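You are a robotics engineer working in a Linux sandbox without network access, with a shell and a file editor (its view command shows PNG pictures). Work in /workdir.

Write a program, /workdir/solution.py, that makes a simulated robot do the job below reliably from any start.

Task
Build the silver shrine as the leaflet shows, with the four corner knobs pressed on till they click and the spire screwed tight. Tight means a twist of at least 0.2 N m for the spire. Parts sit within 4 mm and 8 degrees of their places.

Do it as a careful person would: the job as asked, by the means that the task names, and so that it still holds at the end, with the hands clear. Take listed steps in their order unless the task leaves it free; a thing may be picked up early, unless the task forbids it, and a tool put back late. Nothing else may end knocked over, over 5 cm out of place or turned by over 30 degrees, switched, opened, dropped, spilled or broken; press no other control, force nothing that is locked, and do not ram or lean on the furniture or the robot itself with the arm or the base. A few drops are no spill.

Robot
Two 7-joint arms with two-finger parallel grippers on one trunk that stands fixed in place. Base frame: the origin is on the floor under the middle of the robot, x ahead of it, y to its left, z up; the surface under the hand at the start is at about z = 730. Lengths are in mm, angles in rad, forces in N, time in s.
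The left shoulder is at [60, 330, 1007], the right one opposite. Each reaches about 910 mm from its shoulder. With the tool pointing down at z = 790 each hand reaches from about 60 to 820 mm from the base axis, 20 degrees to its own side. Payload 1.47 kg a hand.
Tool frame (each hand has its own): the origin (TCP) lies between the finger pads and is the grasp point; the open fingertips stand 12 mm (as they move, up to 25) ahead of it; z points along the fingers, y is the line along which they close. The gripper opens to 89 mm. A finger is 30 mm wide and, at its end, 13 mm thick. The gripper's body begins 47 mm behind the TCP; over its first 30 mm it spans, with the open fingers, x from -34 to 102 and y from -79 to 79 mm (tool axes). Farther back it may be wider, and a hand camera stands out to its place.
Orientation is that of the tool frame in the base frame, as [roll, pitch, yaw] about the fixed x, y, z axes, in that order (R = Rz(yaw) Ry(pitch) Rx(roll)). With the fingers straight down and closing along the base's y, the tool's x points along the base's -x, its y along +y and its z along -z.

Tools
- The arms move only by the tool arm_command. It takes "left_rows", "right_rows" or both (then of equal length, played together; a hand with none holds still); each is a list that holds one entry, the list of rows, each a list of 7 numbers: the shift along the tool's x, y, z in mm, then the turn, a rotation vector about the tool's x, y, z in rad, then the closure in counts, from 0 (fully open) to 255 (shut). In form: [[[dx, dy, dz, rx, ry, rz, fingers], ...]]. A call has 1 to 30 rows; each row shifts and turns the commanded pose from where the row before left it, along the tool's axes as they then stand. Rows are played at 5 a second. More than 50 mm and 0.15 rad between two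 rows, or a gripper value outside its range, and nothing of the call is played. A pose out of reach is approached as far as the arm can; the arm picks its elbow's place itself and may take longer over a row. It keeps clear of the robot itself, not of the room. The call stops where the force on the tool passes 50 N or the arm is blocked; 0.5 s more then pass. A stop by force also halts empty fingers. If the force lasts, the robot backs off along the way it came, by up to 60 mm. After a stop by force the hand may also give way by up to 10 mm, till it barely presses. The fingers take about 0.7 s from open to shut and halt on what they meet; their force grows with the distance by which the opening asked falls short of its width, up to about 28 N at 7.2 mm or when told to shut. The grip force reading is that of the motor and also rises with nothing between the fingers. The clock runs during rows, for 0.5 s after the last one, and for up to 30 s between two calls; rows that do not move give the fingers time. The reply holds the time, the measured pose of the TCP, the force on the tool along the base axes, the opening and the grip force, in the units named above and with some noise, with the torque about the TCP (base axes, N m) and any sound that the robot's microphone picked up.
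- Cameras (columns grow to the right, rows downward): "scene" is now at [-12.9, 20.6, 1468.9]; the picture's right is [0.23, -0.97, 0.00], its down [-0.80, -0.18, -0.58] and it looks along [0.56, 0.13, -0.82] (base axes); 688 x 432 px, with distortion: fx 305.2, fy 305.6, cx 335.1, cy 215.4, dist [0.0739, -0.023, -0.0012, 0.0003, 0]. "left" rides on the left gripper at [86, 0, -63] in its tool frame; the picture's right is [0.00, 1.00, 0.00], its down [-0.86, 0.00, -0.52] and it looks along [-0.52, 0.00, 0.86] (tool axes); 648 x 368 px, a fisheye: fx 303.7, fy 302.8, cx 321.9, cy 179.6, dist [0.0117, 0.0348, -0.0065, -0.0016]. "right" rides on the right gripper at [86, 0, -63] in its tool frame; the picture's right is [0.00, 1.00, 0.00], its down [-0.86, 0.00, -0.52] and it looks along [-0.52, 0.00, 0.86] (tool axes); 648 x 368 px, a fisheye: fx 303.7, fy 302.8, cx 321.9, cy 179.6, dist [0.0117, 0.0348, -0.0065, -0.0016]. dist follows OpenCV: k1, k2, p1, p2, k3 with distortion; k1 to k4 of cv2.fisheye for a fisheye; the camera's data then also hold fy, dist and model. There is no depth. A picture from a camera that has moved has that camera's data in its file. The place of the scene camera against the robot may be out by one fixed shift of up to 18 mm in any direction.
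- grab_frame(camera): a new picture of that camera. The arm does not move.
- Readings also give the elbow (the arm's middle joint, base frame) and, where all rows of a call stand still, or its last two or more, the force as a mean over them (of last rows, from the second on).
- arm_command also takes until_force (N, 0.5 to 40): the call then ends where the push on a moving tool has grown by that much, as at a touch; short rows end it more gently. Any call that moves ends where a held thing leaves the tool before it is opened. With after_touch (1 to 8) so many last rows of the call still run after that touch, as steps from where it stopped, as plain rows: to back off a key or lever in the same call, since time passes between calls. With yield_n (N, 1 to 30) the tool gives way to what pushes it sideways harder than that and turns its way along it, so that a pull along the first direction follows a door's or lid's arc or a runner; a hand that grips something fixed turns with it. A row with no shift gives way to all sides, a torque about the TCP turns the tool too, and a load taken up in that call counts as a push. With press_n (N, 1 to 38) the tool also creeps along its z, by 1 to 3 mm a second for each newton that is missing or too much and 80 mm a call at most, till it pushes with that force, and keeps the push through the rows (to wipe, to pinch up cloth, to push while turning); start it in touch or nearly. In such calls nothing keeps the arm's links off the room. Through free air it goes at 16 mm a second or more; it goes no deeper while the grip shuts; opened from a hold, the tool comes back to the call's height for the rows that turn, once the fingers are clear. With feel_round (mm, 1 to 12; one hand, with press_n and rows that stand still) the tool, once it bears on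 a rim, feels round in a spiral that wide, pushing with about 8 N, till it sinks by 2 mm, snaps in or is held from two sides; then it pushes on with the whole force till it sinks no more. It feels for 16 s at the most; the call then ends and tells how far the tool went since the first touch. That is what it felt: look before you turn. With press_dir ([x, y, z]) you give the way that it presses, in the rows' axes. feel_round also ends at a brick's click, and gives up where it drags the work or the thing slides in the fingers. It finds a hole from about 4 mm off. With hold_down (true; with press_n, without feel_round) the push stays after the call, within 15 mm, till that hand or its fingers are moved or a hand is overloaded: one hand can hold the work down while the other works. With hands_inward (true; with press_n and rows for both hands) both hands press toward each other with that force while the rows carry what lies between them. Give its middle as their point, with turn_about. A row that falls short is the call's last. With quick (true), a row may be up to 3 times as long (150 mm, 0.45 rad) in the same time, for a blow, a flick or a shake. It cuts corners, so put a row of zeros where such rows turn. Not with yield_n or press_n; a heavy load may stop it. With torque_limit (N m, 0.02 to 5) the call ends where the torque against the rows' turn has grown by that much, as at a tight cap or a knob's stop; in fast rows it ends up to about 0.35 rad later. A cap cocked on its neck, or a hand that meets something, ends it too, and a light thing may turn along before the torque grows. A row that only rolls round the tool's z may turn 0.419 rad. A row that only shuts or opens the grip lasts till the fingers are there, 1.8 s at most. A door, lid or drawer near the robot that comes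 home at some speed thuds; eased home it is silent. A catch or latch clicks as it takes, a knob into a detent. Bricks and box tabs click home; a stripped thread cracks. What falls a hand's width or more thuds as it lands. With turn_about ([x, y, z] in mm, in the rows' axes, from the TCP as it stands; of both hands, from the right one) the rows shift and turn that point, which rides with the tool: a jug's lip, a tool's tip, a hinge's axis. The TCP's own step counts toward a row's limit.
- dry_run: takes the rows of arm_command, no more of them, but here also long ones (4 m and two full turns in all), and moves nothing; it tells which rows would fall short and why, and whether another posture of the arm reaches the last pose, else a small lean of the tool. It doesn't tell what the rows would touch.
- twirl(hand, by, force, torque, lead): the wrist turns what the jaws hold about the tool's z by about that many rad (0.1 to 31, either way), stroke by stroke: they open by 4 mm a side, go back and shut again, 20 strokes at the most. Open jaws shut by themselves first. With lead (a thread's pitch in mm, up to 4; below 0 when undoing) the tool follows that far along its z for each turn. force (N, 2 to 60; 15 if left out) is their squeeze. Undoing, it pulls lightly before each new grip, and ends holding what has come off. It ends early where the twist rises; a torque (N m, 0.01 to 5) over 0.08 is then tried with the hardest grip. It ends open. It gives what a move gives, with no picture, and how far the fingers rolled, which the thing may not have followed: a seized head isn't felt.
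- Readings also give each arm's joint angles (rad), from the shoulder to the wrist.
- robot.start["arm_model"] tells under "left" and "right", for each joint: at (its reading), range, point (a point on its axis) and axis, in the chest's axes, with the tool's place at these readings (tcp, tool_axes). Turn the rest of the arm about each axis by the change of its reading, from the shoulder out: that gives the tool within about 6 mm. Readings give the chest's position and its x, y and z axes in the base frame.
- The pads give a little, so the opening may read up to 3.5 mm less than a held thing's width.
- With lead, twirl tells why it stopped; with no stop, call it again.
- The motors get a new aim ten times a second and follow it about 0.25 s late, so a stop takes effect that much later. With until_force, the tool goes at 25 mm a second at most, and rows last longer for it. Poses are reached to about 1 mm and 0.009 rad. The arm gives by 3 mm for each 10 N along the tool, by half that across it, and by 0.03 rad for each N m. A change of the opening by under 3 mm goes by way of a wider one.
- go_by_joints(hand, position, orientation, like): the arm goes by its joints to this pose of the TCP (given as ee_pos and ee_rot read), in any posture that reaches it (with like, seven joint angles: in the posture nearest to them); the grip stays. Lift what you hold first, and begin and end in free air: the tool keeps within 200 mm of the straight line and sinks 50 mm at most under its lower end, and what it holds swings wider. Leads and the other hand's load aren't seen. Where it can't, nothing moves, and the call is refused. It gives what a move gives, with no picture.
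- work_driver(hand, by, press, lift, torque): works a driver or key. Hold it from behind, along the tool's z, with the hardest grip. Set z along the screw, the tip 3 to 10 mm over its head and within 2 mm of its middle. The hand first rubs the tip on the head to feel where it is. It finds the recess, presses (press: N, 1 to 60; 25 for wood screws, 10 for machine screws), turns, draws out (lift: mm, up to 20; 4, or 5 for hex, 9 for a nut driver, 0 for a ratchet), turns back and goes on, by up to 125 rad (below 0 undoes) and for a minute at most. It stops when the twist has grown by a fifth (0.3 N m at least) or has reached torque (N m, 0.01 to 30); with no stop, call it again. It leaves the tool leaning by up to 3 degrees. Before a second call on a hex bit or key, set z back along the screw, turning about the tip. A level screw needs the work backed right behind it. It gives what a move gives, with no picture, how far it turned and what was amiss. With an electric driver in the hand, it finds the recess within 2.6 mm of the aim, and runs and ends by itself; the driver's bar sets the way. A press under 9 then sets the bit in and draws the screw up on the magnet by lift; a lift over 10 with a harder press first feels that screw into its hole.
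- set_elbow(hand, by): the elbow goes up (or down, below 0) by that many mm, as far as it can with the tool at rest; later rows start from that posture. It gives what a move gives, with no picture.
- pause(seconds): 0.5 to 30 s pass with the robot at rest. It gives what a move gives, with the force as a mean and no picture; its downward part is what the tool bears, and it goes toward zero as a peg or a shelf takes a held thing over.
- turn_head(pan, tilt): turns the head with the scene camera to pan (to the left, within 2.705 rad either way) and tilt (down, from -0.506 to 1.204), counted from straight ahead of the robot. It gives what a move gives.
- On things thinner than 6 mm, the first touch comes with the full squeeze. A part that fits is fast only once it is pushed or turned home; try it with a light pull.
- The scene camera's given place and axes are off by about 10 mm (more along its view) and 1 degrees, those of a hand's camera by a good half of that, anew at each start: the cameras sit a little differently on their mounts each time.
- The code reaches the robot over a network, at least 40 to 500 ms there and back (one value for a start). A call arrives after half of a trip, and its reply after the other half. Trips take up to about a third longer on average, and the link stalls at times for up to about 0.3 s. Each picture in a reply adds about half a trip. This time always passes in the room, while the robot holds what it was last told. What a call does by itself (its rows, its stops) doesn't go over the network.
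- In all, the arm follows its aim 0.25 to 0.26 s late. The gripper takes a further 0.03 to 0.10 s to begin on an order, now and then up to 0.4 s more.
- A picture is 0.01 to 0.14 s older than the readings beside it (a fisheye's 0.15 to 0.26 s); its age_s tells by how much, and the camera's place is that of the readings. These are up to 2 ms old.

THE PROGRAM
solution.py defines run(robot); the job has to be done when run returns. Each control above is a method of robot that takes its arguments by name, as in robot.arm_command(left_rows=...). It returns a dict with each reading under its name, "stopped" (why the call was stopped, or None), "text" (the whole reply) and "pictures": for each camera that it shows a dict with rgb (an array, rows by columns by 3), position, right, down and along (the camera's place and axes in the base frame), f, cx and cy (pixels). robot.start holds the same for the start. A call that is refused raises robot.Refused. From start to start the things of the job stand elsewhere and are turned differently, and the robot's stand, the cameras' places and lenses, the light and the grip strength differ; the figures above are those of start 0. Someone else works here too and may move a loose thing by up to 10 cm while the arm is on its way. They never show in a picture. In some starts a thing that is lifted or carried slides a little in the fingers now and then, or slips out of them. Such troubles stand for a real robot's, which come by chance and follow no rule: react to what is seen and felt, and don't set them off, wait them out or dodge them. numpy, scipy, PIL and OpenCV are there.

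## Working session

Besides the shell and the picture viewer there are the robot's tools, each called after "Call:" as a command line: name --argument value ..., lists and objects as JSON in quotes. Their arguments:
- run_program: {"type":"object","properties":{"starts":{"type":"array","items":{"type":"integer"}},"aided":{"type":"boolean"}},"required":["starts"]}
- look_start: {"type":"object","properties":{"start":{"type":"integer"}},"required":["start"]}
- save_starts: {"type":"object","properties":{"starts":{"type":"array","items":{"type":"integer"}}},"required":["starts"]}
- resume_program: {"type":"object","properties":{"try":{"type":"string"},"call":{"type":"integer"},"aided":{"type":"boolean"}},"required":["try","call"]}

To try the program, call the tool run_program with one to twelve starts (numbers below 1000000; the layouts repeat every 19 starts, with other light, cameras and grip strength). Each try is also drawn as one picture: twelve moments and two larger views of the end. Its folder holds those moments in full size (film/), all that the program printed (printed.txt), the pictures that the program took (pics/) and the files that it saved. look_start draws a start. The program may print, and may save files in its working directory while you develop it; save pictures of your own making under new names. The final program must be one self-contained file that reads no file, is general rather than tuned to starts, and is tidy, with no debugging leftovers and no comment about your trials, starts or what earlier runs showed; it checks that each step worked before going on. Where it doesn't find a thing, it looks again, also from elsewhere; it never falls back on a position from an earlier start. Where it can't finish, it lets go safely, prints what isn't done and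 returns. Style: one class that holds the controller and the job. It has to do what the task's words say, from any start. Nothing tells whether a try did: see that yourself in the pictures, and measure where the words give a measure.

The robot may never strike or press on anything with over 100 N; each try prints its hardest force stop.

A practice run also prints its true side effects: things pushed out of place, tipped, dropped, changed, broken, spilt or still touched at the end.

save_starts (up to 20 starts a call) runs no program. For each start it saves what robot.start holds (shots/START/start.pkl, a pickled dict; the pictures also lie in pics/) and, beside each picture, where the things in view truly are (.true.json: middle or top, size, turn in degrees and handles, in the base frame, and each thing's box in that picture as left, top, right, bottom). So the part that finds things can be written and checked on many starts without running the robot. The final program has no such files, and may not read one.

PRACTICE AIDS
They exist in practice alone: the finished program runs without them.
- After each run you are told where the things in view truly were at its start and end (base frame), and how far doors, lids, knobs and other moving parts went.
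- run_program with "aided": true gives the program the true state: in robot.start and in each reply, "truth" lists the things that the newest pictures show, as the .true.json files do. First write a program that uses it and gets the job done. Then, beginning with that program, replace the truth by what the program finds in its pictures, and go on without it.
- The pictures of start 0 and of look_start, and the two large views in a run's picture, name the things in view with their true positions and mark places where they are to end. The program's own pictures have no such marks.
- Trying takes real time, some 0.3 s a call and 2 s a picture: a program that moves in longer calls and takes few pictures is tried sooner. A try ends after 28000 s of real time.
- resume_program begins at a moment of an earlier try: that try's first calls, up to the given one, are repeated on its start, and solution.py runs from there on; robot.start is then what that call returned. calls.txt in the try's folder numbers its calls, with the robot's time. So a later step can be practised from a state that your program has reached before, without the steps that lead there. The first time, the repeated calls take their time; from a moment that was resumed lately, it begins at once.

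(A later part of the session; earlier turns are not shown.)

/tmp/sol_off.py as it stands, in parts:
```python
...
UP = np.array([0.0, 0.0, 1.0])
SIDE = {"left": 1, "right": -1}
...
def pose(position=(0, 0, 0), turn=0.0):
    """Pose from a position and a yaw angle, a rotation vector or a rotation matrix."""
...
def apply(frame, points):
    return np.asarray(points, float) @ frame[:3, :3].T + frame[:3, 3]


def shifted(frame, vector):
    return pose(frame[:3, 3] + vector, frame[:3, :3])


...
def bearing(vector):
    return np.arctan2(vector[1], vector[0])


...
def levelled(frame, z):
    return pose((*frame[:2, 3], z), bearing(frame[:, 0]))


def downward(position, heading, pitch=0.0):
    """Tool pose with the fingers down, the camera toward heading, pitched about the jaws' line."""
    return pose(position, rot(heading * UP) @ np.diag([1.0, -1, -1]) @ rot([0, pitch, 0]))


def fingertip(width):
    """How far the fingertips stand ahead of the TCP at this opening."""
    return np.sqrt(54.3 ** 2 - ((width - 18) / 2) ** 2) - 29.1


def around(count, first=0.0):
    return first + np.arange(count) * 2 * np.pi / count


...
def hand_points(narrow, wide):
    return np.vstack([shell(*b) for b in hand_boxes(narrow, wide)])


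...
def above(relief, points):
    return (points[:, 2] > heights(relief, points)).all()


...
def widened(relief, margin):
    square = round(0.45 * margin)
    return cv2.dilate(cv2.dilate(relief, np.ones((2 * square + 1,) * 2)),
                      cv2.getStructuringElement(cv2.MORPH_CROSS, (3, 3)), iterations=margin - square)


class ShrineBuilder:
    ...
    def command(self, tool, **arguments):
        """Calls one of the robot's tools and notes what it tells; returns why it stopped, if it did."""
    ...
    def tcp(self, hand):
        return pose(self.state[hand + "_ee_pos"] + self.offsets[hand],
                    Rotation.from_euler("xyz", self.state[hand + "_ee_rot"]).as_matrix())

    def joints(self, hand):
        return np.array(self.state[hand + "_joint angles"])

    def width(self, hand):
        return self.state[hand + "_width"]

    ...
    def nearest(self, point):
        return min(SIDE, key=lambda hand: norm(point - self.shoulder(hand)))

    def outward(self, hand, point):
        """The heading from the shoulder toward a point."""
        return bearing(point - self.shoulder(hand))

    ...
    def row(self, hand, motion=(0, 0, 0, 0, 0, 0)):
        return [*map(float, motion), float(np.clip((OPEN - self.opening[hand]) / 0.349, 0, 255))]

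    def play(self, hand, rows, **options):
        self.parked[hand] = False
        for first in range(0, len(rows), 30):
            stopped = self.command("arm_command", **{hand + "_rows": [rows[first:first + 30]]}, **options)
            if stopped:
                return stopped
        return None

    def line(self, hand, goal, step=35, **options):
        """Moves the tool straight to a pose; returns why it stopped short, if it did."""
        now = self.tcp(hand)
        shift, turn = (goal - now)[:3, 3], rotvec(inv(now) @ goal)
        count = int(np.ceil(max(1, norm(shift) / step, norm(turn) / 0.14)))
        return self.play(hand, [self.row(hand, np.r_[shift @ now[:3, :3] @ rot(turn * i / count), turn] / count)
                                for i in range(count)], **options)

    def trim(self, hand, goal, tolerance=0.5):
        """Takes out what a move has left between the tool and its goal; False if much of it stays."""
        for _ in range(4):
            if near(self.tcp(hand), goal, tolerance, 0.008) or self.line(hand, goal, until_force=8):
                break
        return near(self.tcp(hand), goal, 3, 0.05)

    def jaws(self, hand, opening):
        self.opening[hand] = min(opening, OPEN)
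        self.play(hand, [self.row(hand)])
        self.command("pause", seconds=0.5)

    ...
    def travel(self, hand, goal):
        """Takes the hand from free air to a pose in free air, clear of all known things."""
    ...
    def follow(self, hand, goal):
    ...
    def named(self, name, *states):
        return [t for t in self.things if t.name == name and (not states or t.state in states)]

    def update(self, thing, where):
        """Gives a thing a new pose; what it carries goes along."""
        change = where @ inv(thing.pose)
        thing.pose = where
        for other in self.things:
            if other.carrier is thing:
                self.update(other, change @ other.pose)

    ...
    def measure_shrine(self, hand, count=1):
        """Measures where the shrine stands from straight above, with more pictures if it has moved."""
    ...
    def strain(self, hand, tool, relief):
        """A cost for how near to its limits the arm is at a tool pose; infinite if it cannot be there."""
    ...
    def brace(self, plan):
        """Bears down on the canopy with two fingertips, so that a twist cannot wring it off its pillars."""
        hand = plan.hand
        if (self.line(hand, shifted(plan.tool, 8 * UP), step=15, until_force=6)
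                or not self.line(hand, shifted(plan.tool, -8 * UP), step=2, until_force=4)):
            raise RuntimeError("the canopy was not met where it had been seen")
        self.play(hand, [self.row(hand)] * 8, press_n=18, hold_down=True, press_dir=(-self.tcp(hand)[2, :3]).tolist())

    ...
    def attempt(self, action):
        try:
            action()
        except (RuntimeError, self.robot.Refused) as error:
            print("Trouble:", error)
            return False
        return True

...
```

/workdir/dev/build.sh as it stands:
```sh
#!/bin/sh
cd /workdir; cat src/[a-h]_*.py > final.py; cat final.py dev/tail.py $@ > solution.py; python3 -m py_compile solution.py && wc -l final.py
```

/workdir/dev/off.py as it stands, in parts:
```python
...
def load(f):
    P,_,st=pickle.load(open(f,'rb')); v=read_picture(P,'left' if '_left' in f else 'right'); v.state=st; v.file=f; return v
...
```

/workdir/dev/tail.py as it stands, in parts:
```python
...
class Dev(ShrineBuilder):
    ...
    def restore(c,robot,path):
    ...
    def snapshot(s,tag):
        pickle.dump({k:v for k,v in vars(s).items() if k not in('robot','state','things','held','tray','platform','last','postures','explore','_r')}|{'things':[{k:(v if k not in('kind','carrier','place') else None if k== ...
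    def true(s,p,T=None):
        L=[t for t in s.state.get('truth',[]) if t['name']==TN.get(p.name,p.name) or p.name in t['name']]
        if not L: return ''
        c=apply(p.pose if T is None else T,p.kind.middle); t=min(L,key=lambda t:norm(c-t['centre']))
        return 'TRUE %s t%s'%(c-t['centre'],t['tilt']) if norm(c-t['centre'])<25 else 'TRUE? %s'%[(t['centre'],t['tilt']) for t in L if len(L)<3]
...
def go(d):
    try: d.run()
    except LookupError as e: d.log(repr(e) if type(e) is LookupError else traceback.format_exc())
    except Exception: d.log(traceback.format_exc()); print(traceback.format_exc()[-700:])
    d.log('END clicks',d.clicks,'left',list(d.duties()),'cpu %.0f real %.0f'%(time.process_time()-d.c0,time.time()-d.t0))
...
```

```bash
cd /workdir; for f in runs/*/log.txt; do if grep -q "fingers rolled" $f; then echo -n "$(basename $(dirname $f)): "; grep "fingers rolled" $f | sed -E 's/.*fingers rolled: ([-0-9.]+); strokes: ([0-9]+)(.*)/\1\/\2\3/' | sed -E 's/; stopped: the twist at the wrist rose to the torque asked for/ TQ/' | cut -c1-60 | tr '\n' ' '; echo; fi; done | cut -c1-260; grep -n "grasp_force" -r dev/*.py src/*.py | head
```

```text
022_start100: 18.5/7 14.992/6 3.002/2 3.002/3 
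022_start15: 19.548/7 14.992/6 3.002/3 0.96/2 TQ 
028_start115: 17.0/7 
028_start117: 17.0/7 1.047/2; stopped: it has come off its thread and is still he 
028_start119: 17.0/7 17.0/7 3.002/3 TQ 
028_start122: 17.0/7 17.0/7 13.491/8 TQ 
028_start123: 17.0/7 17.0/6 3.822/4 TQ 
028_start126: 17.0/7 17.0/6 15.882/6 15.708/6 
028_start127: 17.0/7 17.0/6 4.067/4 TQ 
031_start130: 0.0/0; stopped: the grip shut on nothing 6.999/4 6.999/4 6.999/3 6.999/4 6.999/4 6.999/6 6.999/6 6.999/3 6.999/6 6.999/6 6.999/7 4.259/5 TQ 
031_start131: 6.999/4 6.999/4 6.999/3 6.999/4 6.999/4 2.758/4 TQ 
031_start143: 6.999/4 6.999/4 6.999/3 6.999/4 6.999/4 2.583/4 TQ 
dev/m1.py:26:        r=s.state; print(n,h,np.round(r[h+'_ee_pos'],1),'F',r[h+'_force'],'M',r[h+'_moment'],'w',r[h+'_width'],r[h+'_grasp_force'],'t',r['t'],r['stopped'] or '',[l for l in r['text'].split('\n') if 'ound' in l or 'click' in l or 'thud' in l])
dev/m1.py:51:        r=s.state; print(n,h[0],np.round(r[h+'_ee_pos'],1),'F',r[h+'_force'],'M',r[h+'_moment'],'w',r[h+'_width'],r[h+'_grasp_force'],'t',r['t'],(r['stopped'] or '')[:70],{k:v for k,v in r.items() if 'sound' in k},[l for l in r['text'].split('\n') if 'ound' in l or 'click' in l or 'thud' in l])
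```

```bash
cd /workdir; export OMP_NUM_THREADS=1; python3 - <<'E'
import pickle,glob,numpy as np
for d in sorted(glob.glob('runs/03[01]*')+glob.glob('runs/02[6-9]*')):
    G={'left':[],'right':[]}
    for f in sorted(glob.glob(d+'/p[0-9]*_*.pkl'))[30::3]:
        try: P,o,st,m,T=pickle.load(open(f,'rb'))
        except Exception as e: continue
        for h in G:
            if st[h+'_width']<60 and st[h+'_grasp_force']>10: G[h].append(st[h+'_grasp_force'])
    print(d,{h:(len(v),round(float(np.median(v)),1)) if v else None for h,v in G.items()})
E
```

```text
runs/026_start105 {'left': (1, 21.1), 'right': (3, 20.9)}
runs/026_start115 {'left': (3, 22.0), 'right': (2, 21.1)}
runs/026_start119 {'left': None, 'right': (5, 27.6)}
runs/026_start120 {'left': (3, 22.6), 'right': (1, 20.6)}
runs/026_start121 {'left': (2, 27.2), 'right': (4, 26.7)}
runs/026_start122 {'left': (5, 18.9), 'right': None}
runs/026_start123 {'left': (1, 27.4), 'right': (5, 27.5)}
runs/026_start124 {'left': (2, 23.2), 'right': (4, 19.2)}
runs/026_start125 {'left': (1, 27.8), 'right': (3, 26.3)}
runs/026_start126 {'left': None, 'right': (7, 22.4)}
runs/026_start127 {'left': (2, 27.9), 'right': (2, 25.6)}
runs/026_start128 {'left': (3, 27.4), 'right': (1, 27.9)}
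runs/027_start122 {'left': None, 'right': None}
runs/028_start105 {'left': (12, 20.6), 'right': (4, 21.1)}
runs/028_start114 {'left': (15, 21.0), 'right': (3, 19.3)}
runs/028_start115 {'left': (5, 21.8), 'right': (2, 20.6)}
runs/028_start117 {'left': (2, 21.4), 'right': (6, 22.2)}
runs/028_start119 {'left': (2, 27.6), 'right': (14, 27.6)}
runs/028_start121 {'left': None, 'right': None}
runs/028_start122 {'left': (5, 21.0), 'right': (4, 20.4)}
runs/028_start123 {'left': (5, 27.7), 'right': (2, 25.8)}
runs/028_start124 {'left': (25, 22.9), 'right': (6, 23.0)}
runs/028_start126 {'left': (6, 21.3), 'right': (7, 21.7)}
runs/028_start127 {'left': (5, 27.8), 'right': (3, 27.5)}
runs/028_start128 {'left': (34, 28.0), 'right': (67, 27.9)}
runs/029_start119 {'left': None, 'right': None}
runs/030_start122 {'left': None, 'right': (1, 20.8)}
runs/031_start130 {'left': (2, 19.5), 'right': (6, 18.3)}
runs/031_start131 {'left': (2, 27.9), 'right': (4, 26.8)}
runs/031_start132 {'left': (4, 26.6), 'right': (4, 25.8)}
runs/031_start133 {'left': (3, 27.8), 'right': (5, 26.2)}
runs/031_start134 {'left': (1, 24.7), 'right': None}
runs/031_start143 {'left': (5, 27.7), 'right': (3, 26.0)}
```

```bash
cd /workdir; python3 - <<'E'
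import json,glob
for f in glob.glob('shots/2/pics/*.true.json')[:1]:
    for t in json.load(open(f)) if isinstance(json.load(open(f)),list) else json.load(open(f)).get('things',[]):
        if 'spire' in t['name'] or 'dome' in t['name']: print(t)
E
cat > /tmp/x.py <<'E'
def run(robot):
    d=Dev.restore(robot,'/workdir/runs/031_start130/snap_1044_spire-tight.pkl'); h='left'
    np.set_printoptions(precision=2)
    d.opening[h]=36
    def rd(tag,n=3):
        M=[];F=[]
        for _ in range(n):
            d.play(h,[d.row(h)]*2) if False else d.command('pause',seconds=0.5)
            M.append(d.state[h+'_moment']);F.append(d.state[h+'_force'])
        print(tag,'Mz %.3f'%np.mean(M,0)[2],'sd %.3f'%np.std(M,0)[2],'F',np.mean(F,0),'w',d.width(h),'g',d.state[h+'_grasp_force'],d.tcp(h)[:3,3],'q7 %.2f'%d.joints(h)[6],'Fr',d.state['right_force'],flush=True)
    rd('start',8); home=d.tcp(h)
    for k in range(4):
        d.jaws(h,0); rd('shut')
        for i in range(3):
            r=d.play(h,[d.row(h,(0,0,0.016,0,0,0.1))]*4); print('   now Mz',d.state[h+'_moment'][2],r or ''); rd('roll %d %d'%(k,i))
        d.jaws(h,36); d.line(h,home); d.trim(h,home,0.3)
    print([t for t in d.state.get('truth',[]) if 'spire' in t['name']])
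    print(d.state['text'][-600:])
E
sh dev/build.sh /tmp/x.py
```

```text
{'name': 'shrine dome', 'centre': [555.0, 301.0, 766.0], 'size': [56.0, 56.0, 42.0], 'yaw': -100.0, 'tilt': 0, 'foot_top_z': [745.0, 787.0], 'box': [270, 150, 288, 166]}
1901 final.py
```

Call:
resume_program --try "031_start130" --call 1103 --aided true

```text
start 130: the program ran to its end; ended at 1901 s after 104 calls; force stops 0; side effects: sh gable0 on the floor; picture: runs/032_start130/film.png
truly, at the start (base frame, mm): shrine platform middle [444.0, -14.0, 763.0], turned -89.0 degrees; pillar middle [667.0, -181.0, 820.0], turned -90.0 degrees; pillar middle [668.0, -236.0, 820.0], turned -90.0 degrees; pillar middle [668.0, -291.0, 820.0], turned -90.0 degrees; pillar middle [668.0, -346.0, 820.0], turned -90.0 degrees; railing middle [487.0, -212.0, 772.0], turned -90.0 degrees; railing middle [488.0, -322.0, 772.0], turned -90.0 degrees; red arch middle [677.0, -71.0, 802.0], turned -90.0 degrees; lotus seat middle [625.0, 189.0, 768.0], turned -90.0 degrees; velvet cushion middle [596.0, -66.0, 754.0], turned -16.0 degrees; little vase middle [624.0, 26.0, 769.0], turned -90.0 degrees; little vase middle [678.0, 26.0, 769.0], turned -90.0 degrees; canopy middle [466.0, 248.0, 788.0], turned 2.0 degrees; shrine dome middle [673.0, 285.0, 766.0], turned 177.0 degrees; gable middle [567.0, -212.0, 778.0], turned -90.0 degrees; gable middle [568.0, -322.0, 778.0], turned -90.0 degrees
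truly, at the end (base frame, mm): shrine platform middle [445.0, -15.0, 763.0], turned -89.0 degrees; pillar middle [509.0, -89.0, 836.0], turned -179.0 degrees; pillar middle [405.0, -90.0, 836.0], turned -179.0 degrees; pillar middle [403.0, 59.0, 836.0], turned 1.0 degrees; pillar middle [507.0, 60.0, 836.0], turned -89.0 degrees; railing middle [457.0, -90.0, 788.0], turned 1.0 degrees; railing middle [455.0, 60.0, 788.0], turned 1.0 degrees; red arch middle [508.0, -14.0, 818.0], turned -89.0 degrees; lotus seat middle [464.0, -15.0, 788.0], turned 105.0 degrees; velvet cushion middle [464.0, -14.0, 810.0], turned -61.0 degrees; little vase middle [415.0, -52.0, 791.0], turned -133.0 degrees; little vase middle [414.0, 20.0, 791.0], turned -116.0 degrees; canopy middle [506.0, 249.0, 788.0], turned 1.0 degrees; shrine dome middle [463.0, -13.0, 840.0], turned 141.0 degrees; gable middle [310.0, -182.0, 2.0], turned -94.0 degrees; gable middle [508.0, -20.0, 895.0], turned -89.0 degrees
 -0.03 
roll 0 0 Mz -0.003 sd 0.012 F [-0.07  0.27 -0.03] w 0.0 g 16.9 [464.56 -16.16 995.8 ] q7 -0.43 Fr [0.4, 0.2, 0.3]
   now Mz 0.03 
roll 0 1 Mz 0.010 sd 0.000 F [-0.    0.03  0.5 ] w 0.0 g 15.8 [464.26 -15.76 995.5 ] q7 -0.83 Fr [0.1, 0.2, -0.4]
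   now Mz 0.01 
roll 0 2 Mz -0.000 sd 0.022 F [ 0.07 -0.23 -0.23] w 0.0 g 16.6 [464.36 -15.46 996.3 ] q7 -1.22 Fr [0.1, -0.2, 0.3]
shut Mz 0.013 sd 0.012 F [ 0.03 -0.37  0.07] w 0.1 g 15.7 [463.56 -16.06 995.4 ] q7 -0.03 Fr [-0.6, 0.5, -0.1]
   now Mz 0.01 
roll 1 0 Mz -0.007 sd 0.021 F [ 0.07 -0.17  0.1 ] w 0.1 g 15.8 [463.66 -16.16 995.2 ] q7 -0.42 Fr [0.8, -0.4, 0.3]
   now Mz 0.01 
roll 1 1 Mz 0.007 sd 0.012 F [-0.37 -0.2   0.1 ] w 0.1 g 15.9 [463.66 -16.06 995.2 ] q7 -0.81 Fr [0.6, 0.2, -0.1]
   now Mz 0.0 
roll 1 2 Mz -0.007 sd 0.005 F [ 0.07 -0.27 -0.03] w 0.1 g 16.5 [463.56 -15.76 994.9 ] q7 -1.21 Fr [-1.0, -0.1, 0.3]
shut Mz -0.007 sd 0.012 F [-0.33 -0.17 -0.37] w 0.0 g 16.9 [464.56 -15.56 995.  ] q7 -0.03 Fr [0.4, -0.4, -0.3]
   now Mz 0.03 
roll 2 0 Mz 0.003 sd 0.012 F [-0.03 -0.1  -0.33] w 0.0 g 16.1 [464.06 -15.76 995.2 ] q7 -0.42 Fr [-0.4, -0.4, 0.1]
   now Mz -0.01 
roll 2 1 Mz 0.013 sd 0.017 F [-0.13  0.5  -0.47] w 0.0 g 16.6 [463.96 -15.16 994.8 ] q7 -0.81 Fr [-0.3, -0.1, -0.3]
   now Mz 0.01 
roll 2 2 Mz 0.010 sd 0.029 F [-0.03  0.33 -0.2 ] w 0.0 g 16.4 [463.86 -15.96 994.8 ] q7 -1.21 Fr [-0.7, 0.4, -0.2]
shut Mz -0.003 sd 0.025 F [0.23 0.23 0.03] w 0.1 g 16.1 [463.66 -14.66 995.4 ] q7 -0.02 Fr [0.2, -0.6, -0.2]
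   now Mz -0.01 
roll 3 0 Mz -0.020 sd 0.016 F [-0.37 -0.4  -0.07] w 0.1 g 15.8 [463.96 -15.56 994.6 ] q7 -0.42 Fr [-0.2, 0.4, 0.3]
   now Mz 0.07 
roll 3 1 Mz 0.023 sd 0.026 F [-0.3   0.27 -0.13] w 0.1 g 16.2 [463.56 -15.36 994.8 ] q7 -0.81 Fr [-0.3, 0.4, 0.3]
   now Mz 0.0 
roll 3 2 Mz -0.010 sd 0.008 F [-0.17  0.03  0.4 ] w 0.1 g 16.0 [463.76 -14.86 994.6 ] q7 -1.21 Fr [-1.2, -0.6, -0.1]
[]
 [0.548, 0.187, 0.188, 1.737, -0.065, 1.213, -0.016]
left_elbow: [146.2, 267.1, 1282.8]
right_ee_pos: [457.1, -93.7, 851.6]
right_ee_rot: [3.14, 1.103, -1.574]
right_force: [0.1, -0.1, -0.1]
right_still pressing with: 18
right_moment: [0.02, -0.02, 0.01]
right_width: 40.7
right_grasp_force: 0.1
right_joint angles: [-0.049, 0.244, 0.182, 2.384, 1.408, 1.068, 0.588]
right_elbow: [182.2, -325.9, 1279.0]
left joints allow a turn about the tool's z of: [2.967, -3.142]
chest position: [-0.0, -0.1, 1006.8]
chest axes: [[1.0, 0.0, 0.0], [0.0, 1.0, 0.0], [0.0, 0.0, 1.0]]
head pan, tilt: [-0.054, 0.909]
```

```bash
cd /workdir; cat > /tmp/x.py <<'E'
class X(Dev):
    def deck(s): return (s.named('canopy','loose') or [s.platform])[0]
    def move_shrine(s,where,share=1.0):
        deck=s.deck(); change=inv(deck.pose)@levelled(where,deck.pose[2,3]); s.update(deck,deck.pose@pose(share*change[:3,3],share*bearing(change[:,0])))
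    def duties(s): return {k:v for k,v in super().duties().items() if k in('dome','spire','spire tight')}
    def screw(d,h,point):
        np.set_printoptions(precision=2)
        d.snapshot('screw'); print('SCREW at call',d.n,h,point)
        def rd(tag,n=3):
            M=[];F=[]
            for _ in range(n):
                d.command('pause',seconds=0.5); M.append(d.state[h+'_moment']);F.append(d.state[h+'_force'])
            print(tag,'Mz %.3f'%np.mean(M,0)[2],'F',np.mean(F,0).round(1),'w',d.width(h),'g',d.state[h+'_grasp_force'],d.tcp(h)[:3,3].round(1),flush=True)
        for k in range(5):
            print(d.command('twirl',hand=h,by=7,lead=1,force=28,torque=0.25)); d.jaws(h,36); d.trim(h,downward(point,bearing(d.tcp(h)[:,0])))
        print(d.state['text'].split('joints allow')[1][:60],'call',d.n)
        home=d.tcp(h)
        for k in range(5):
            d.jaws(h,0)
            for i in range(2):
                r=d.play(h,[d.row(h,(0,0,0.016,0,0,0.1))]*5); rd('roll %d %d %s'%(k,i,r or ''),5)
            d.jaws(h,36); d.line(h,home); d.trim(h,home,0.3)
        print('call',d.n)
def run(robot):
    d=X(robot); d.attempt(d.explore); c=d.named('canopy')[0]; c.state='loose'
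    d.measure_shrine(d.nearest(c.pose[:3,3]),2); d.explore=lambda:None; go(d)
E
sh dev/build.sh /tmp/x.py
```

```text
1901 final.py
```

Call:
run_program --starts '[130]' --aided true

```text
start 130: the program ran to its end; ended at 374 s after 199 calls; force stops 0; side effects: none; picture: runs/033_start130/film.png
truly, at the start (base frame, mm): shrine platform middle [444.0, -14.0, 763.0], turned -89.0 degrees; pillar middle [667.0, -181.0, 820.0], turned -90.0 degrees; pillar middle [668.0, -236.0, 820.0], turned -90.0 degrees; pillar middle [668.0, -291.0, 820.0], turned -90.0 degrees; pillar middle [668.0, -346.0, 820.0], turned -90.0 degrees; railing middle [487.0, -212.0, 772.0], turned -90.0 degrees; railing middle [488.0, -322.0, 772.0], turned -90.0 degrees; red arch middle [677.0, -71.0, 802.0], turned -90.0 degrees; lotus seat middle [625.0, 189.0, 768.0], turned -90.0 degrees; velvet cushion middle [596.0, -66.0, 754.0], turned -16.0 degrees; little vase middle [624.0, 26.0, 769.0], turned -90.0 degrees; little vase middle [678.0, 26.0, 769.0], turned -90.0 degrees; canopy middle [466.0, 248.0, 788.0], turned 2.0 degrees; shrine dome middle [673.0, 285.0, 766.0], turned 177.0 degrees; gable middle [567.0, -212.0, 778.0], turned -90.0 degrees; gable middle [568.0, -322.0, 778.0], turned -90.0 degrees
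truly, at the end (base frame, mm): shrine platform middle [444.0, -14.0, 763.0], turned -89.0 degrees; pillar middle [667.0, -181.0, 820.0], turned -90.0 degrees; pillar middle [668.0, -236.0, 820.0], turned -90.0 degrees; pillar middle [668.0, -291.0, 820.0], turned -90.0 degrees; pillar middle [668.0, -346.0, 820.0], turned -90.0 degrees; railing middle [487.0, -212.0, 772.0], turned -90.0 degrees; railing middle [488.0, -322.0, 772.0], turned -90.0 degrees; red arch middle [677.0, -71.0, 802.0], turned -90.0 degrees; lotus seat middle [625.0, 189.0, 768.0], turned -90.0 degrees; velvet cushion middle [596.0, -66.0, 754.0], turned -16.0 degrees; little vase middle [624.0, 26.0, 769.0], turned -90.0 degrees; little vase middle [678.0, 26.0, 769.0], turned -90.0 degrees; canopy middle [466.0, 248.0, 788.0], turned 2.0 degrees; shrine dome middle [467.0, 248.0, 802.0], turned 163.0 degrees; gable middle [567.0, -212.0, 778.0], turned -90.0 degrees; gable middle [568.0, -322.0, 778.0], turned -90.0 degrees
Trouble: the canopy cannot be held
Trouble: the canopy cannot be held
Trouble: the canopy cannot be held
Trouble: the canopy cannot be held
Trouble: the canopy cannot be held
Trouble: the canopy cannot be held
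Trouble: the canopy cannot be held
Trouble: the canopy cannot be held
Trouble: the canopy cannot be held
Trouble: the canopy cannot be held
Not done: spire tight
```

```bash
cd /workdir; grep -n "DUTY" runs/033_start130/log.txt | head -2; ls runs/033_start130/snap*|head -20; tail -5 runs/033_start130/calls.txt; cat > /tmp/x0.py <<'E'
class X(Dev):
    def deck(s): return (s.named('canopy','loose') or [s.platform])[0]
    def move_shrine(s,where,share=1.0):
        deck=s.deck(); change=inv(deck.pose)@levelled(where,deck.pose[2,3]); s.update(deck,deck.pose@pose(share*change[:3,3],share*bearing(change[:,0])))
    def rd(d,h,tag,n=3):
        M=[];F=[]
        for _ in range(n):
            d.command('pause',seconds=0.5); M.append(d.state[h+'_moment']);F.append(d.state[h+'_force'])
        print(d.n,tag,'Mz %.3f'%np.mean(M,0)[2],'F',np.mean(F,0).round(1),'w',d.width(h),'g',d.state[h+'_grasp_force'],d.tcp(h)[:3,3].round(1),'q7 %.2f'%d.joints(h)[6],d.state.get('heard') or '',flush=True)
E
```

```text
17:197 339s DUTY spire tight clicks 0
19:197 339s DUTY spire tight clicks 0
runs/033_start130/snap_103_dome.pkl
runs/033_start130/snap_156_spire.pkl
runs/033_start130/snap_197_spire-tight.pkl
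195 334.6 s arm_command
196 335.8 s pause
197 338.7 s arm_command
198 370.6 s arm_command
199 373.9 s go_by_joints
```

```bash
cd /workdir; cat /tmp/x0.py > /tmp/x.py; cat >> /tmp/x.py <<'E'
def run(robot):
    d=X.restore(robot,'/workdir/runs/033_start130/snap_197_spire-tight.pkl'); np.set_printoptions(precision=1)
    sp=d.named('spire')[0]; h='left'; d.opening[h]=d.width(h); d.opening['right']=d.width('right')
    print(sp.pose[:3,3],[t for t in d.state.get('truth',[]) if 'spire' in t['name']])
    d.measure_shrine(h,2)
    P=sp.pose[:3,3]; hd=d.outward(h,P)
    tool=downward(P+(fingertip(25.6)-2.5)*UP,hd)
    d.jaws(h,36); d.travel(h,shifted(tool,60*UP)); d.trim(h,shifted(tool,50*UP)); print(d.line(h,tool,step=8,until_force=5)); d.trim(h,tool,0.3); d.rd(h,'over')
    d.jaws(h,0); d.rd(h,'shut')
    for k in range(8):
        r=d.command('twirl',hand=h,by=7,lead=1,force=15,torque=0.07); print(d.n,d.state['text'].split('fingers rolled')[1][:120].replace('\n','; '),d.state['t'],d.tcp(h)[:3,3])
        d.jaws(h,36); d.trim(h,downward(tool[:3,3],bearing(d.tcp(h)[:,0])))
        if r and 'torque' in r: break
    top=downward(P+(fingertip(23)+13-6+3)*UP,hd)
    d.line(h,top); d.trim(h,top,0.3); d.rd(h,'ready')
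    d.jaws(h,0); d.rd(h,'ball')
    for f in (10,20,30):
        r=d.play(h,[d.row(h)]*8,press_n=f); d.rd(h,'press %d %s'%(f,r or ''))
    for k in range(6):
        r=d.play(h,[d.row(h,(0,0,0,0,0,0.05))]*5,press_n=30,torque_limit=0.4); d.rd(h,'roll %s'%(r or ''))
        if r: break
    print([t for t in d.state.get('truth',[]) if 'spire' in t['name']])
E
sh dev/build.sh /tmp/x.py
```

```text
1901 final.py
```

Call:
resume_program --try "033_start130" --call 197 --aided true

```text
start 130: the program ran to its end; ended at 646 s after 113 calls; force stops 0; side effects: sh dome is still touched; sh spire is still touched; picture: runs/034_start130/film.png
truly, at the start (base frame, mm): shrine platform middle [444.0, -14.0, 763.0], turned -89.0 degrees; pillar middle [667.0, -181.0, 820.0], turned -90.0 degrees; pillar middle [668.0, -236.0, 820.0], turned -90.0 degrees; pillar middle [668.0, -291.0, 820.0], turned -90.0 degrees; pillar middle [668.0, -346.0, 820.0], turned -90.0 degrees; railing middle [487.0, -212.0, 772.0], turned -90.0 degrees; railing middle [488.0, -322.0, 772.0], turned -90.0 degrees; red arch middle [677.0, -71.0, 802.0], turned -90.0 degrees; lotus seat middle [625.0, 189.0, 768.0], turned -90.0 degrees; velvet cushion middle [596.0, -66.0, 754.0], turned -16.0 degrees; little vase middle [624.0, 26.0, 769.0], turned -90.0 degrees; little vase middle [678.0, 26.0, 769.0], turned -90.0 degrees; canopy middle [466.0, 248.0, 788.0], turned 2.0 degrees; shrine dome middle [673.0, 285.0, 766.0], turned 177.0 degrees; gable middle [567.0, -212.0, 778.0], turned -90.0 degrees; gable middle [568.0, -322.0, 778.0], turned -90.0 degrees
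truly, at the end (base frame, mm): shrine platform middle [445.0, -14.0, 763.0], turned -89.0 degrees; pillar middle [668.0, -181.0, 820.0], turned -90.0 degrees; pillar middle [668.0, -236.0, 820.0], turned -90.0 degrees; pillar middle [668.0, -291.0, 820.0], turned -90.0 degrees; pillar middle [668.0, -346.0, 820.0], turned -90.0 degrees; railing middle [488.0, -212.0, 772.0], turned -90.0 degrees; railing middle [488.0, -322.0, 772.0], turned -90.0 degrees; red arch middle [677.0, -71.0, 802.0], turned -90.0 degrees; lotus seat middle [626.0, 189.0, 768.0], turned -90.0 degrees; velvet cushion middle [596.0, -65.0, 754.0], turned -16.0 degrees; little vase middle [625.0, 26.0, 769.0], turned -90.0 degrees; little vase middle [679.0, 26.0, 769.0], turned -90.0 degrees; canopy middle [470.0, 251.0, 788.0], turned -8.0 degrees; shrine dome middle [470.0, 251.0, 802.0], turned 153.0 degrees; gable middle [568.0, -212.0, 778.0], turned -90.0 degrees; gable middle [568.0, -322.0, 778.0], turned -90.0 degrees
[466.8 247.9 830.5] []
None
226 over Mz 0.003 F [ 0.2 -0.2 -0. ] w 36.0 g 0.1 [466.4 248.2 853.4] q7 -0.01 
231 shut Mz 0.003 F [-0.1 -0.5  0. ] w 25.7 g 19.4 [466.4 248.2 853.4] q7 -0.01 
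232 : 6.999; strokes: 4 409.0 [466.3 247.9 851.9]
236 : 6.999; strokes: 4 441.0 [466.4 247.8 851.6]
242 : 6.999; strokes: 3 473.7 [467.6 247.8 851.8]
247 : 6.999; strokes: 4 514.2 [466.9 247.8 851.4]
254 : 6.999; strokes: 4 548.2 [466.4 247.6 851.4]
258 : 2.583; strokes: 4; stopped: the twist at the wrist rose to the torque asked for 575.5 [466.8 246.9 852.1]
269 ready Mz 0.007 F [-0.2  0.1  0.2] w 35.9 g 0.1 [466.7 248.5 865. ] q7 0.01 
274 ball Mz -0.003 F [-0.7 -1.4  0.4] w 23.2 g 20.4 [466.5 248.3 865.2] q7 -0.01 
278 press 10  Mz -0.007 F [-5.2  0.3 11.2] w 23.2 g 20.0 [466.6 248.2 865.2] q7 -0.00 
282 press 20  Mz -0.020 F [-10.6   1.1  20.8] w 23.2 g 19.8 [466.7 248.2 865.2] q7 -0.00 
286 press 30  Mz -0.003 F [-6.3  0.1 23.9] w 25.6 g 19.5 [470.4 247.4 857.6] q7 -0.00 
290 roll  Mz -0.010 F [-9.2  0.  28.1] w 25.6 g 19.5 [470.1 246.5 856.8] q7 -0.25 
294 roll  Mz 0.080 F [-7.2 -3.6 31.6] w 25.3 g 20.1 [471.4 244.6 857. ] q7 -0.49 
298 roll  Mz 0.037 F [ 0.4 -3.7 11.7] w 25.3 g 20.1 [470.5 246.3 846.9] q7 -0.75 
302 roll  Mz 0.237 F [-8.6 -4.  29.8] w 25.3 g 19.3 [470.2 244.8 839.4] q7 -0.99 
306 roll  Mz 0.277 F [-10.4  -8.7  30.1] w 25.3 g 19.8 [469.6 242.6 839.3] q7 -1.23 
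310 roll  Mz 0.390 F [-11.7  -7.6  29.9] w 25.5 g 19.2 [468.9 243.3 838.9] q7 -1.48 
[]
```

```bash
cd /workdir; cat >> /tmp/x0.py <<'E'
    def plan_brace(self, canopy, turner, hands=SIDE):
        relief, offers = widened(self.relief(), 4), []
        for x, y, heading, lean, spin in itertools.product((-64, 64), (0, -25, 25), around(16), (0.55, 0.7, 0.85, 1.0), around(4)):
            frame = downward((0, 0, 0), heading, lean) @ pose(turn=spin)
            body = apply(frame, hand_points(0, 0)); tip = body[body[:, 2] < body[:, 2].min() + 0.1].mean(0)
            tool = shifted(frame, apply(canopy.pose, (x, y, 12)) - tip)
            close = shifted(tool, 3 * UP); far = close @ pose((0, 0, -110))
            points = apply(close, hand_points(0, 0)[::2])
            swept = np.select([points[:, 2] > turner[2] + 35, points[:, 2] > turner[2] - 35], [92, 58], 0)
            if above(relief, points) and (norm((points - turner)[:, :2], axis=1) >= swept).all() and above(relief, apply(far, hand_points(0, 0)[::2])):
                offers += [Record(hand=hand, tool=tool, far=far, opening=0, cost=self.strain(hand, tool, relief) + self.strain(hand, far, relief) + lean + SIDE[hand] * tool[1, 2]) for hand in hands]
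        return min(offers, key=lambda offer: offer.cost)
E
cat /tmp/x0.py > /tmp/x.py; cat >> /tmp/x.py <<'E'
def run(robot):
    d=X.restore(robot,'/workdir/runs/033_start130/snap_197_spire-tight.pkl'); np.set_printoptions(precision=1)
    sp=d.named('spire')[0]; h='left'; d.opening[h]=d.width(h); d.opening['right']=d.width('right')
    d.measure_shrine(h,2)
    P=sp.pose[:3,3]; hd=d.outward(h,P)
    tool=downward(P+(fingertip(25.6)-2.5)*UP,hd)
    plan=d.plan_brace(d.deck(),tool[:3,3],['right']); print(plan)
    d.jaws(h,36); d.travel(h,shifted(tool,60*UP)); d.trim(h,shifted(tool,50*UP)); print(d.line(h,tool,step=8,until_force=5)); d.trim(h,tool,0.3); d.rd(h,'over')
    for k in range(3):
        r=d.command('twirl',hand=h,by=14,lead=1,force=4,torque=0.06); print(d.n,d.state['text'].split('fingers rolled')[1][:120].replace('\n','; '),d.state['t'],d.tcp(h)[:3,3])
        d.jaws(h,36); d.trim(h,downward(tool[:3,3],bearing(d.tcp(h)[:,0])))
        if r and 'torque' in r: break
    home=downward(tool[:3,3]-4*UP,bearing(plan.tool[:,2])+0.5)
    d.line(h,shifted(d.tcp(h),60*UP)); d.travel(h,shifted(home,60*UP))
    d.jaws('right',0); print(d.follow('right',shifted(plan.far,5*UP)))
    d.line(h,home,step=8,until_force=5); d.trim(h,home,0.3); d.brace(plan); d.rd('right','brace',1)
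    print('CALL',d.n)
    for k in range(4):
        d.jaws(h,0); d.rd(h,'shut')
        for i in range(4):
            r=d.play(h,[d.row(h,(0,0,0,0,0,0.05))]*4); m=d.state[h+'_moment'][2]; d.rd(h,'roll %s %s'%(m,r or ''))
        d.jaws(h,36); d.line(h,home); d.trim(h,home,0.3)
    print('CALL',d.n)
E
sh dev/build.sh /tmp/x.py
```

```text
1901 final.py
```

Call:
resume_program --try "033_start130" --call 197 --aided true

```text
start 130: the program ran to its end; ended at 707 s after 167 calls; force stops 0; side effects: sh canopy is still touched; picture: runs/035_start130/film.png
truly, at the start (base frame, mm): shrine platform middle [444.0, -14.0, 763.0], turned -89.0 degrees; pillar middle [667.0, -181.0, 820.0], turned -90.0 degrees; pillar middle [668.0, -236.0, 820.0], turned -90.0 degrees; pillar middle [668.0, -291.0, 820.0], turned -90.0 degrees; pillar middle [668.0, -346.0, 820.0], turned -90.0 degrees; railing middle [487.0, -212.0, 772.0], turned -90.0 degrees; railing middle [488.0, -322.0, 772.0], turned -90.0 degrees; red arch middle [677.0, -71.0, 802.0], turned -90.0 degrees; lotus seat middle [625.0, 189.0, 768.0], turned -90.0 degrees; velvet cushion middle [596.0, -66.0, 754.0], turned -16.0 degrees; little vase middle [624.0, 26.0, 769.0], turned -90.0 degrees; little vase middle [678.0, 26.0, 769.0], turned -90.0 degrees; canopy middle [466.0, 248.0, 788.0], turned 2.0 degrees; shrine dome middle [673.0, 285.0, 766.0], turned 177.0 degrees; gable middle [567.0, -212.0, 778.0], turned -90.0 degrees; gable middle [568.0, -322.0, 778.0], turned -90.0 degrees
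truly, at the end (base frame, mm): shrine platform middle [445.0, -14.0, 763.0], turned -89.0 degrees; pillar middle [668.0, -181.0, 820.0], turned -90.0 degrees; pillar middle [668.0, -236.0, 820.0], turned -90.0 degrees; pillar middle [668.0, -291.0, 820.0], turned -90.0 degrees; pillar middle [668.0, -346.0, 820.0], turned -90.0 degrees; railing middle [488.0, -211.0, 772.0], turned -90.0 degrees; railing middle [488.0, -321.0, 772.0], turned -90.0 degrees; red arch middle [677.0, -71.0, 802.0], turned -90.0 degrees; lotus seat middle [626.0, 189.0, 768.0], turned -90.0 degrees; velvet cushion middle [596.0, -65.0, 754.0], turned -16.0 degrees; little vase middle [625.0, 27.0, 769.0], turned -90.0 degrees; little vase middle [679.0, 27.0, 769.0], turned -90.0 degrees; canopy middle [469.0, 250.0, 788.0], turned -14.0 degrees; shrine dome middle [468.0, 250.0, 802.0], turned 147.0 degrees; gable middle [568.0, -211.0, 778.0], turned -90.0 degrees; gable middle [568.0, -321.0, 778.0], turned -90.0 degrees
namespace(hand='right', tool=array([[  0.7,  -0.5,   0.5, 394.8],
       [ -0.7,  -0.5,   0.5, 211.3],
       [  0. ,  -0.8,  -0.7, 781.7],
       [  0. ,   0. ,   0. ,   1. ]]), far=array([[  0.7,  -0.5,   0.5, 336.4],
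       [ -0.7,  -0.5,   0.5, 152.9],
       [  0. ,  -0.8,  -0.7, 857.3],
       [  0. ,   0. ,   0. ,   1. ]]), opening=0, cost=np.float64(0.5775093956851313))
None
226 over Mz 0.003 F [-0.   0.   0.1] w 36.2 g 0.1 [466.1 247.6 852.7] q7 0.00 
227 : 13.998; strokes: 6 426.6 [464.8 248.9 851.3]
231 : 13.998; strokes: 6 486.8 [466.1 248.7 851.1]
235 : 9.756; strokes: 6; stopped: the twist at the wrist rose to the torque asked for 535.8 [466.9 248.3 850.7]
True
256 brace Mz -0.010 F [-5.6 -8.  18.6] w 0.1 g 16.6 [395.4 211.5 779.5] q7 2.41 
CALL 256
261 shut Mz 0.020 F [-0.1  2.   0.1] w 25.5 g 19.9 [466.  247.6 849.4] q7 1.49 
265 roll 0.18  Mz 0.050 F [0.2 0.9 2.7] w 25.5 g 19.9 [466.  247.6 849.4] q7 1.29 
269 roll 0.09  Mz 0.053 F [ 0.5 -0.1  0.3] w 25.7 g 20.3 [465.8 247.3 849. ] q7 1.09 
273 roll 0.07  Mz 0.070 F [-1.7  1.6  0.1] w 25.7 g 19.6 [466.4 248.2 849.2] q7 0.89 
277 roll 0.15  Mz 0.043 F [-2.5  3.1  0.3] w 25.7 g 19.9 [466.1 248.2 849.2] q7 0.69 
285 shut Mz 0.043 F [-1.5  1.4  0.2] w 25.6 g 19.5 [466.8 247.9 848.7] q7 1.48 
289 roll 0.18  Mz 0.090 F [ 1.1  0.6 -0.1] w 25.6 g 19.4 [466.7 248.3 848.8] q7 1.28 
293 roll 0.08  Mz 0.000 F [ 1.7 -0.  -0.1] w 25.2 g 20.0 [466.5 248.3 848.8] q7 1.09 
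297 roll 0.15  Mz 0.057 F [-2.   1.4 -0.1] w 25.6 g 20.0 [466.6 248.4 848.8] q7 0.89 
301 roll 0.17  Mz 0.037 F [-2.8  1.7  0.1] w 25.6 g 19.8 [466.6 248.6 848.7] q7 0.68 
313 shut Mz 0.023 F [ 1.8 -0.   0. ] w 25.7 g 19.9 [467.4 248.  849.6] q7 1.49 
317 roll 0.16  Mz 0.067 F [ 0.5 -2.   2.7] w 25.7 g 19.8 [467.1 248.  849.5] q7 1.29 
321 roll 0.15  Mz 0.013 F [1.  0.1 0.5] w 25.3 g 20.2 [467.2 248.3 849.5] q7 1.09 
325 roll 0.18  Mz 0.067 F [-2.4  1.9  0.2] w 25.7 g 19.5 [466.4 248.1 849.6] q7 0.89 
329 roll 0.13  Mz 0.113 F [ 0.8 -0.   0.2] w 25.7 g 19.3 [466.6 248.6 849.6] q7 0.70 
341 shut Mz 0.000 F [ 3.6  0.5 -0.2] w 25.6 g 20.1 [467.3 248.1 849.3] q7 1.48 
345 roll 0.16  Mz 0.087 F [0.6 0.4 0.2] w 25.1 g 19.7 [466.9 247.8 849.3] q7 1.28 
349 roll 0.06  Mz 0.060 F [ 1.4 -2.3  0.2] w 25.6 g 19.7 [466.6 248.  849.6] q7 1.09 
353 roll 0.16  Mz 0.053 F [ 0.7  0.3 -0.1] w 25.6 g 20.0 [466.4 248.3 849.7] q7 0.89 
357 roll 0.17  Mz 0.073 F [-2.8  0.8  0.3] w 25.6 g 20.3 [466.2 248.7 849.4] q7 0.69 
CALL 364
```

```bash
cd /workdir; tail -2 runs/035_start130/calls.txt; cat /tmp/x0.py > /tmp/x.py; cat >> /tmp/x.py <<'E'
def run(robot):
    d=X.restore(robot,'/workdir/runs/033_start130/snap_197_spire-tight.pkl'); np.set_printoptions(precision=1)
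    h='left'; d.opening[h]=36; d.opening['right']=0
    home=d.tcp(h); print(home[:3,3],d.state['right_force'],d.state['right_ee_pos'])
    for speed in (0.04,0.12,0.3):
        for limit in (0.15,0.2,0.24,0.28,0.33,0.4):
            d.opening[h]=0; d.play(h,[d.row(h)]); q=d.joints(h)[6]
            r=d.play(h,[d.row(h,(0,0,0,0,0,speed))]*int(round(0.9/speed)),torque_limit=limit)
            print(speed,limit,'TRIP' if r else '-','%.2f'%(q-d.joints(h)[6]),d.state[h+'_moment'][2],d.state[h+'_force'],flush=True)
            d.opening[h]=36; d.play(h,[d.row(h)]); d.line(h,home); d.trim(h,home,0.6)
            if not r: break
E
sh dev/build.sh /tmp/x.py
```

```text
363 705.9 s arm_command
364 706.7 s arm_command
1901 final.py
```

Call:
resume_program --try "035_start130" --call 364 --aided true

```text
start 130: the program ran to its end; ended at 795 s after 69 calls; force stops 0; side effects: sh canopy is still touched; picture: runs/036_start130/film.png
truly, at the start (base frame, mm): shrine platform middle [444.0, -14.0, 763.0], turned -89.0 degrees; pillar middle [667.0, -181.0, 820.0], turned -90.0 degrees; pillar middle [668.0, -236.0, 820.0], turned -90.0 degrees; pillar middle [668.0, -291.0, 820.0], turned -90.0 degrees; pillar middle [668.0, -346.0, 820.0], turned -90.0 degrees; railing middle [487.0, -212.0, 772.0], turned -90.0 degrees; railing middle [488.0, -322.0, 772.0], turned -90.0 degrees; red arch middle [677.0, -71.0, 802.0], turned -90.0 degrees; lotus seat middle [625.0, 189.0, 768.0], turned -90.0 degrees; velvet cushion middle [596.0, -66.0, 754.0], turned -16.0 degrees; little vase middle [624.0, 26.0, 769.0], turned -90.0 degrees; little vase middle [678.0, 26.0, 769.0], turned -90.0 degrees; canopy middle [466.0, 248.0, 788.0], turned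 2.0 degrees; shrine dome middle [673.0, 285.0, 766.0], turned 177.0 degrees; gable middle [567.0, -212.0, 778.0], turned -90.0 degrees; gable middle [568.0, -322.0, 778.0], turned -90.0 degrees
truly, at the end (base frame, mm): shrine platform middle [445.0, -14.0, 763.0], turned -89.0 degrees; pillar middle [668.0, -181.0, 820.0], turned -90.0 degrees; pillar middle [668.0, -236.0, 820.0], turned -90.0 degrees; pillar middle [668.0, -291.0, 820.0], turned -90.0 degrees; pillar middle [668.0, -346.0, 820.0], turned -90.0 degrees; railing middle [488.0, -211.0, 772.0], turned -90.0 degrees; railing middle [488.0, -321.0, 772.0], turned -90.0 degrees; red arch middle [678.0, -71.0, 802.0], turned -90.0 degrees; lotus seat middle [627.0, 189.0, 768.0], turned -90.0 degrees; velvet cushion middle [597.0, -65.0, 754.0], turned -16.0 degrees; little vase middle [625.0, 27.0, 769.0], turned -90.0 degrees; little vase middle [679.0, 27.0, 769.0], turned -90.0 degrees; canopy middle [471.0, 253.0, 788.0], turned -18.0 degrees; shrine dome middle [470.0, 253.0, 802.0], turned 144.0 degrees; gable middle [568.0, -211.0, 778.0], turned -90.0 degrees; gable middle [568.0, -321.0, 778.0], turned -90.0 degrees
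[467.  247.3 848.8] [-4.1, -2.9, 16.9] [395.4, 214.1, 779.3]
0.04 0.15 TRIP 0.03 -0.13 [2.5, 0.0, -0.5]
0.04 0.2 TRIP 0.32 -0.12 [0.0, 0.2, -0.3]
0.04 0.24 - 0.87 0.18 [-3.3, 3.2, 0.3]
0.12 0.15 TRIP 0.29 -0.11 [-0.8, 0.2, 0.5]
0.12 0.2 TRIP 0.13 -0.16 [1.1, -1.0, -0.6]
0.12 0.24 - 0.96 0.16 [-3.7, 4.1, 0.5]
0.3 0.15 TRIP 0.08 -0.17 [1.2, -1.9, -0.5]
0.3 0.2 TRIP 0.41 -0.14 [-1.3, 0.2, -0.3]
0.3 0.24 TRIP 0.40 -0.12 [0.0, 1.7, -0.3]
0.3 0.28 - 0.90 0.24 [-4.0, 5.9, 2.4]
```

```bash
cd /workdir; cat /tmp/x0.py > /tmp/x.py; cat >> /tmp/x.py <<'E'
def run(robot):
    d=X.restore(robot,'/workdir/runs/033_start130/snap_197_spire-tight.pkl'); np.set_printoptions(precision=1)
    h='left'; d.opening[h]=36; d.opening['right']=0
    home0=d.tcp(h)@pose(turn=-0.4)
    for tag,shift,op,speed,limits in (('open',(0,0,0),36,0.41,(0.04,0.07,0.1,0.15)),('open',(0,0,0),36,0.8,(0.04,0.07,0.1,0.15,0.2,0.3)),
          ('base',(0,0,0),0,0.41,(0.22,0.24,0.26,0.28,0.31,0.35)),('base',(0,0,0),0,0.8,(0.24,0.28,0.32,0.36,0.42)),
          ('high',(0,0,-5),0,0.2,(0.2,0.22,0.24,0.26,0.28,0.31)),('low',(0,0,3),0,0.2,(0.2,0.22,0.24,0.26,0.28,0.31)),('ball',(0,0,-14),0,0.2,(0.17,0.2,0.22,0.24,0.26,0.28,0.31)),
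          ('edge',(12,0,0),0,0.2,(0.2,0.22,0.24,0.26,0.28,0.31))):
        home=home0@pose(shift); out=[]; miss=0
        for limit in limits:
            d.opening[h]=36; d.play(h,[d.row(h)]); d.line(h,home); d.trim(h,home,0.6)
            d.opening[h]=op; d.play(h,[d.row(h)]*2); q=d.joints(h)[6]; w=d.width(h)
            k=dict(quick=True) if speed>0.42 else {}
            if tag=='edge': k['turn_about']=[-12,0,0]
            try: r=d.play(h,[d.row(h,(0,0,0,0,0,speed))]*int(round(1.6/speed)),torque_limit=limit,**k)
            except robot.Refused as e: out.append(str(e)[:100]); break
            out.append('%s:%s%.2f'%(limit,'T' if r else '-',q-d.joints(h)[6]))
            miss+=not r
            if miss>(op==0): break
        print(tag,speed,w,' '.join(out),d.state[h+'_force'],flush=True)
E
sh dev/build.sh /tmp/x.py
```

```text
1901 final.py
```

Call:
resume_program --try "035_start130" --call 364 --aided true

```text
start 130: the program ran to its end; ended at 918 s after 152 calls; force stops 0; side effects: sh canopy is still touched; sh spire is still touched; picture: runs/037_start130/film.png
truly, at the start (base frame, mm): shrine platform middle [444.0, -14.0, 763.0], turned -89.0 degrees; pillar middle [667.0, -181.0, 820.0], turned -90.0 degrees; pillar middle [668.0, -236.0, 820.0], turned -90.0 degrees; pillar middle [668.0, -291.0, 820.0], turned -90.0 degrees; pillar middle [668.0, -346.0, 820.0], turned -90.0 degrees; railing middle [487.0, -212.0, 772.0], turned -90.0 degrees; railing middle [488.0, -322.0, 772.0], turned -90.0 degrees; red arch middle [677.0, -71.0, 802.0], turned -90.0 degrees; lotus seat middle [625.0, 189.0, 768.0], turned -90.0 degrees; velvet cushion middle [596.0, -66.0, 754.0], turned -16.0 degrees; little vase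 middle [624.0, 26.0, 769.0], turned -90.0 degrees; little vase middle [678.0, 26.0, 769.0], turned -90.0 degrees; canopy middle [466.0, 248.0, 788.0], turned 2.0 degrees; shrine dome middle [673.0, 285.0, 766.0], turned 177.0 degrees; gable middle [567.0, -212.0, 778.0], turned -90.0 degrees; gable middle [568.0, -322.0, 778.0], turned -90.0 degrees
truly, at the end (base frame, mm): shrine platform middle [445.0, -13.0, 763.0], turned -89.0 degrees; pillar middle [668.0, -181.0, 820.0], turned -90.0 degrees; pillar middle [668.0, -236.0, 820.0], turned -90.0 degrees; pillar middle [668.0, -291.0, 820.0], turned -90.0 degrees; pillar middle [668.0, -346.0, 820.0], turned -90.0 degrees; railing middle [488.0, -211.0, 772.0], turned -90.0 degrees; railing middle [488.0, -321.0, 772.0], turned -90.0 degrees; red arch middle [678.0, -71.0, 802.0], turned -90.0 degrees; lotus seat middle [627.0, 189.0, 768.0], turned -90.0 degrees; velvet cushion middle [597.0, -65.0, 754.0], turned -16.0 degrees; little vase middle [625.0, 27.0, 769.0], turned -90.0 degrees; little vase middle [679.0, 27.0, 769.0], turned -90.0 degrees; canopy middle [470.0, 256.0, 788.0], turned -19.0 degrees; shrine dome middle [469.0, 256.0, 802.0], turned 144.0 degrees; gable middle [568.0, -211.0, 778.0], turned -90.0 degrees; gable middle [568.0, -321.0, 778.0], turned -90.0 degrees
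open 0.41 36.0 0.04:-1.64 [0.2, 0.4, 0.0]
open 0.8 36.0 row 1 steps farther than a row can; nothing moved [0.9, 0.7, -0.2]
base 0.41 25.5 0.22:-1.63 0.24:-1.63 [-3.1, 5.9, 0.4]
base 0.8 25.5 row 1 steps farther than a row can; nothing moved [4.3, 2.2, 0.7]
high 0.2 25.9 0.2:T0.26 0.22:T0.73 0.24:T1.51 0.26:-1.60 0.28:-1.58 [-3.6, 5.6, 0.2]
low 0.2 25.5 0.2:T0.78 0.22:T1.08 0.24:T0.72 0.26:T0.78 0.28:T1.55 0.31:-1.60 [-1.3, 6.0, 2.3]
ball 0.2 23.6 0.17:T0.03 0.2:T0.33 0.22:T0.35 0.24:T0.32 0.26:T0.39 0.28:T0.66 0.31:T0.68 [0.0, 0.9, 1.1]
edge 0.2 25.4 row 1 steps farther than a row can; nothing moved [7.0, 0.6, -0.1]
```

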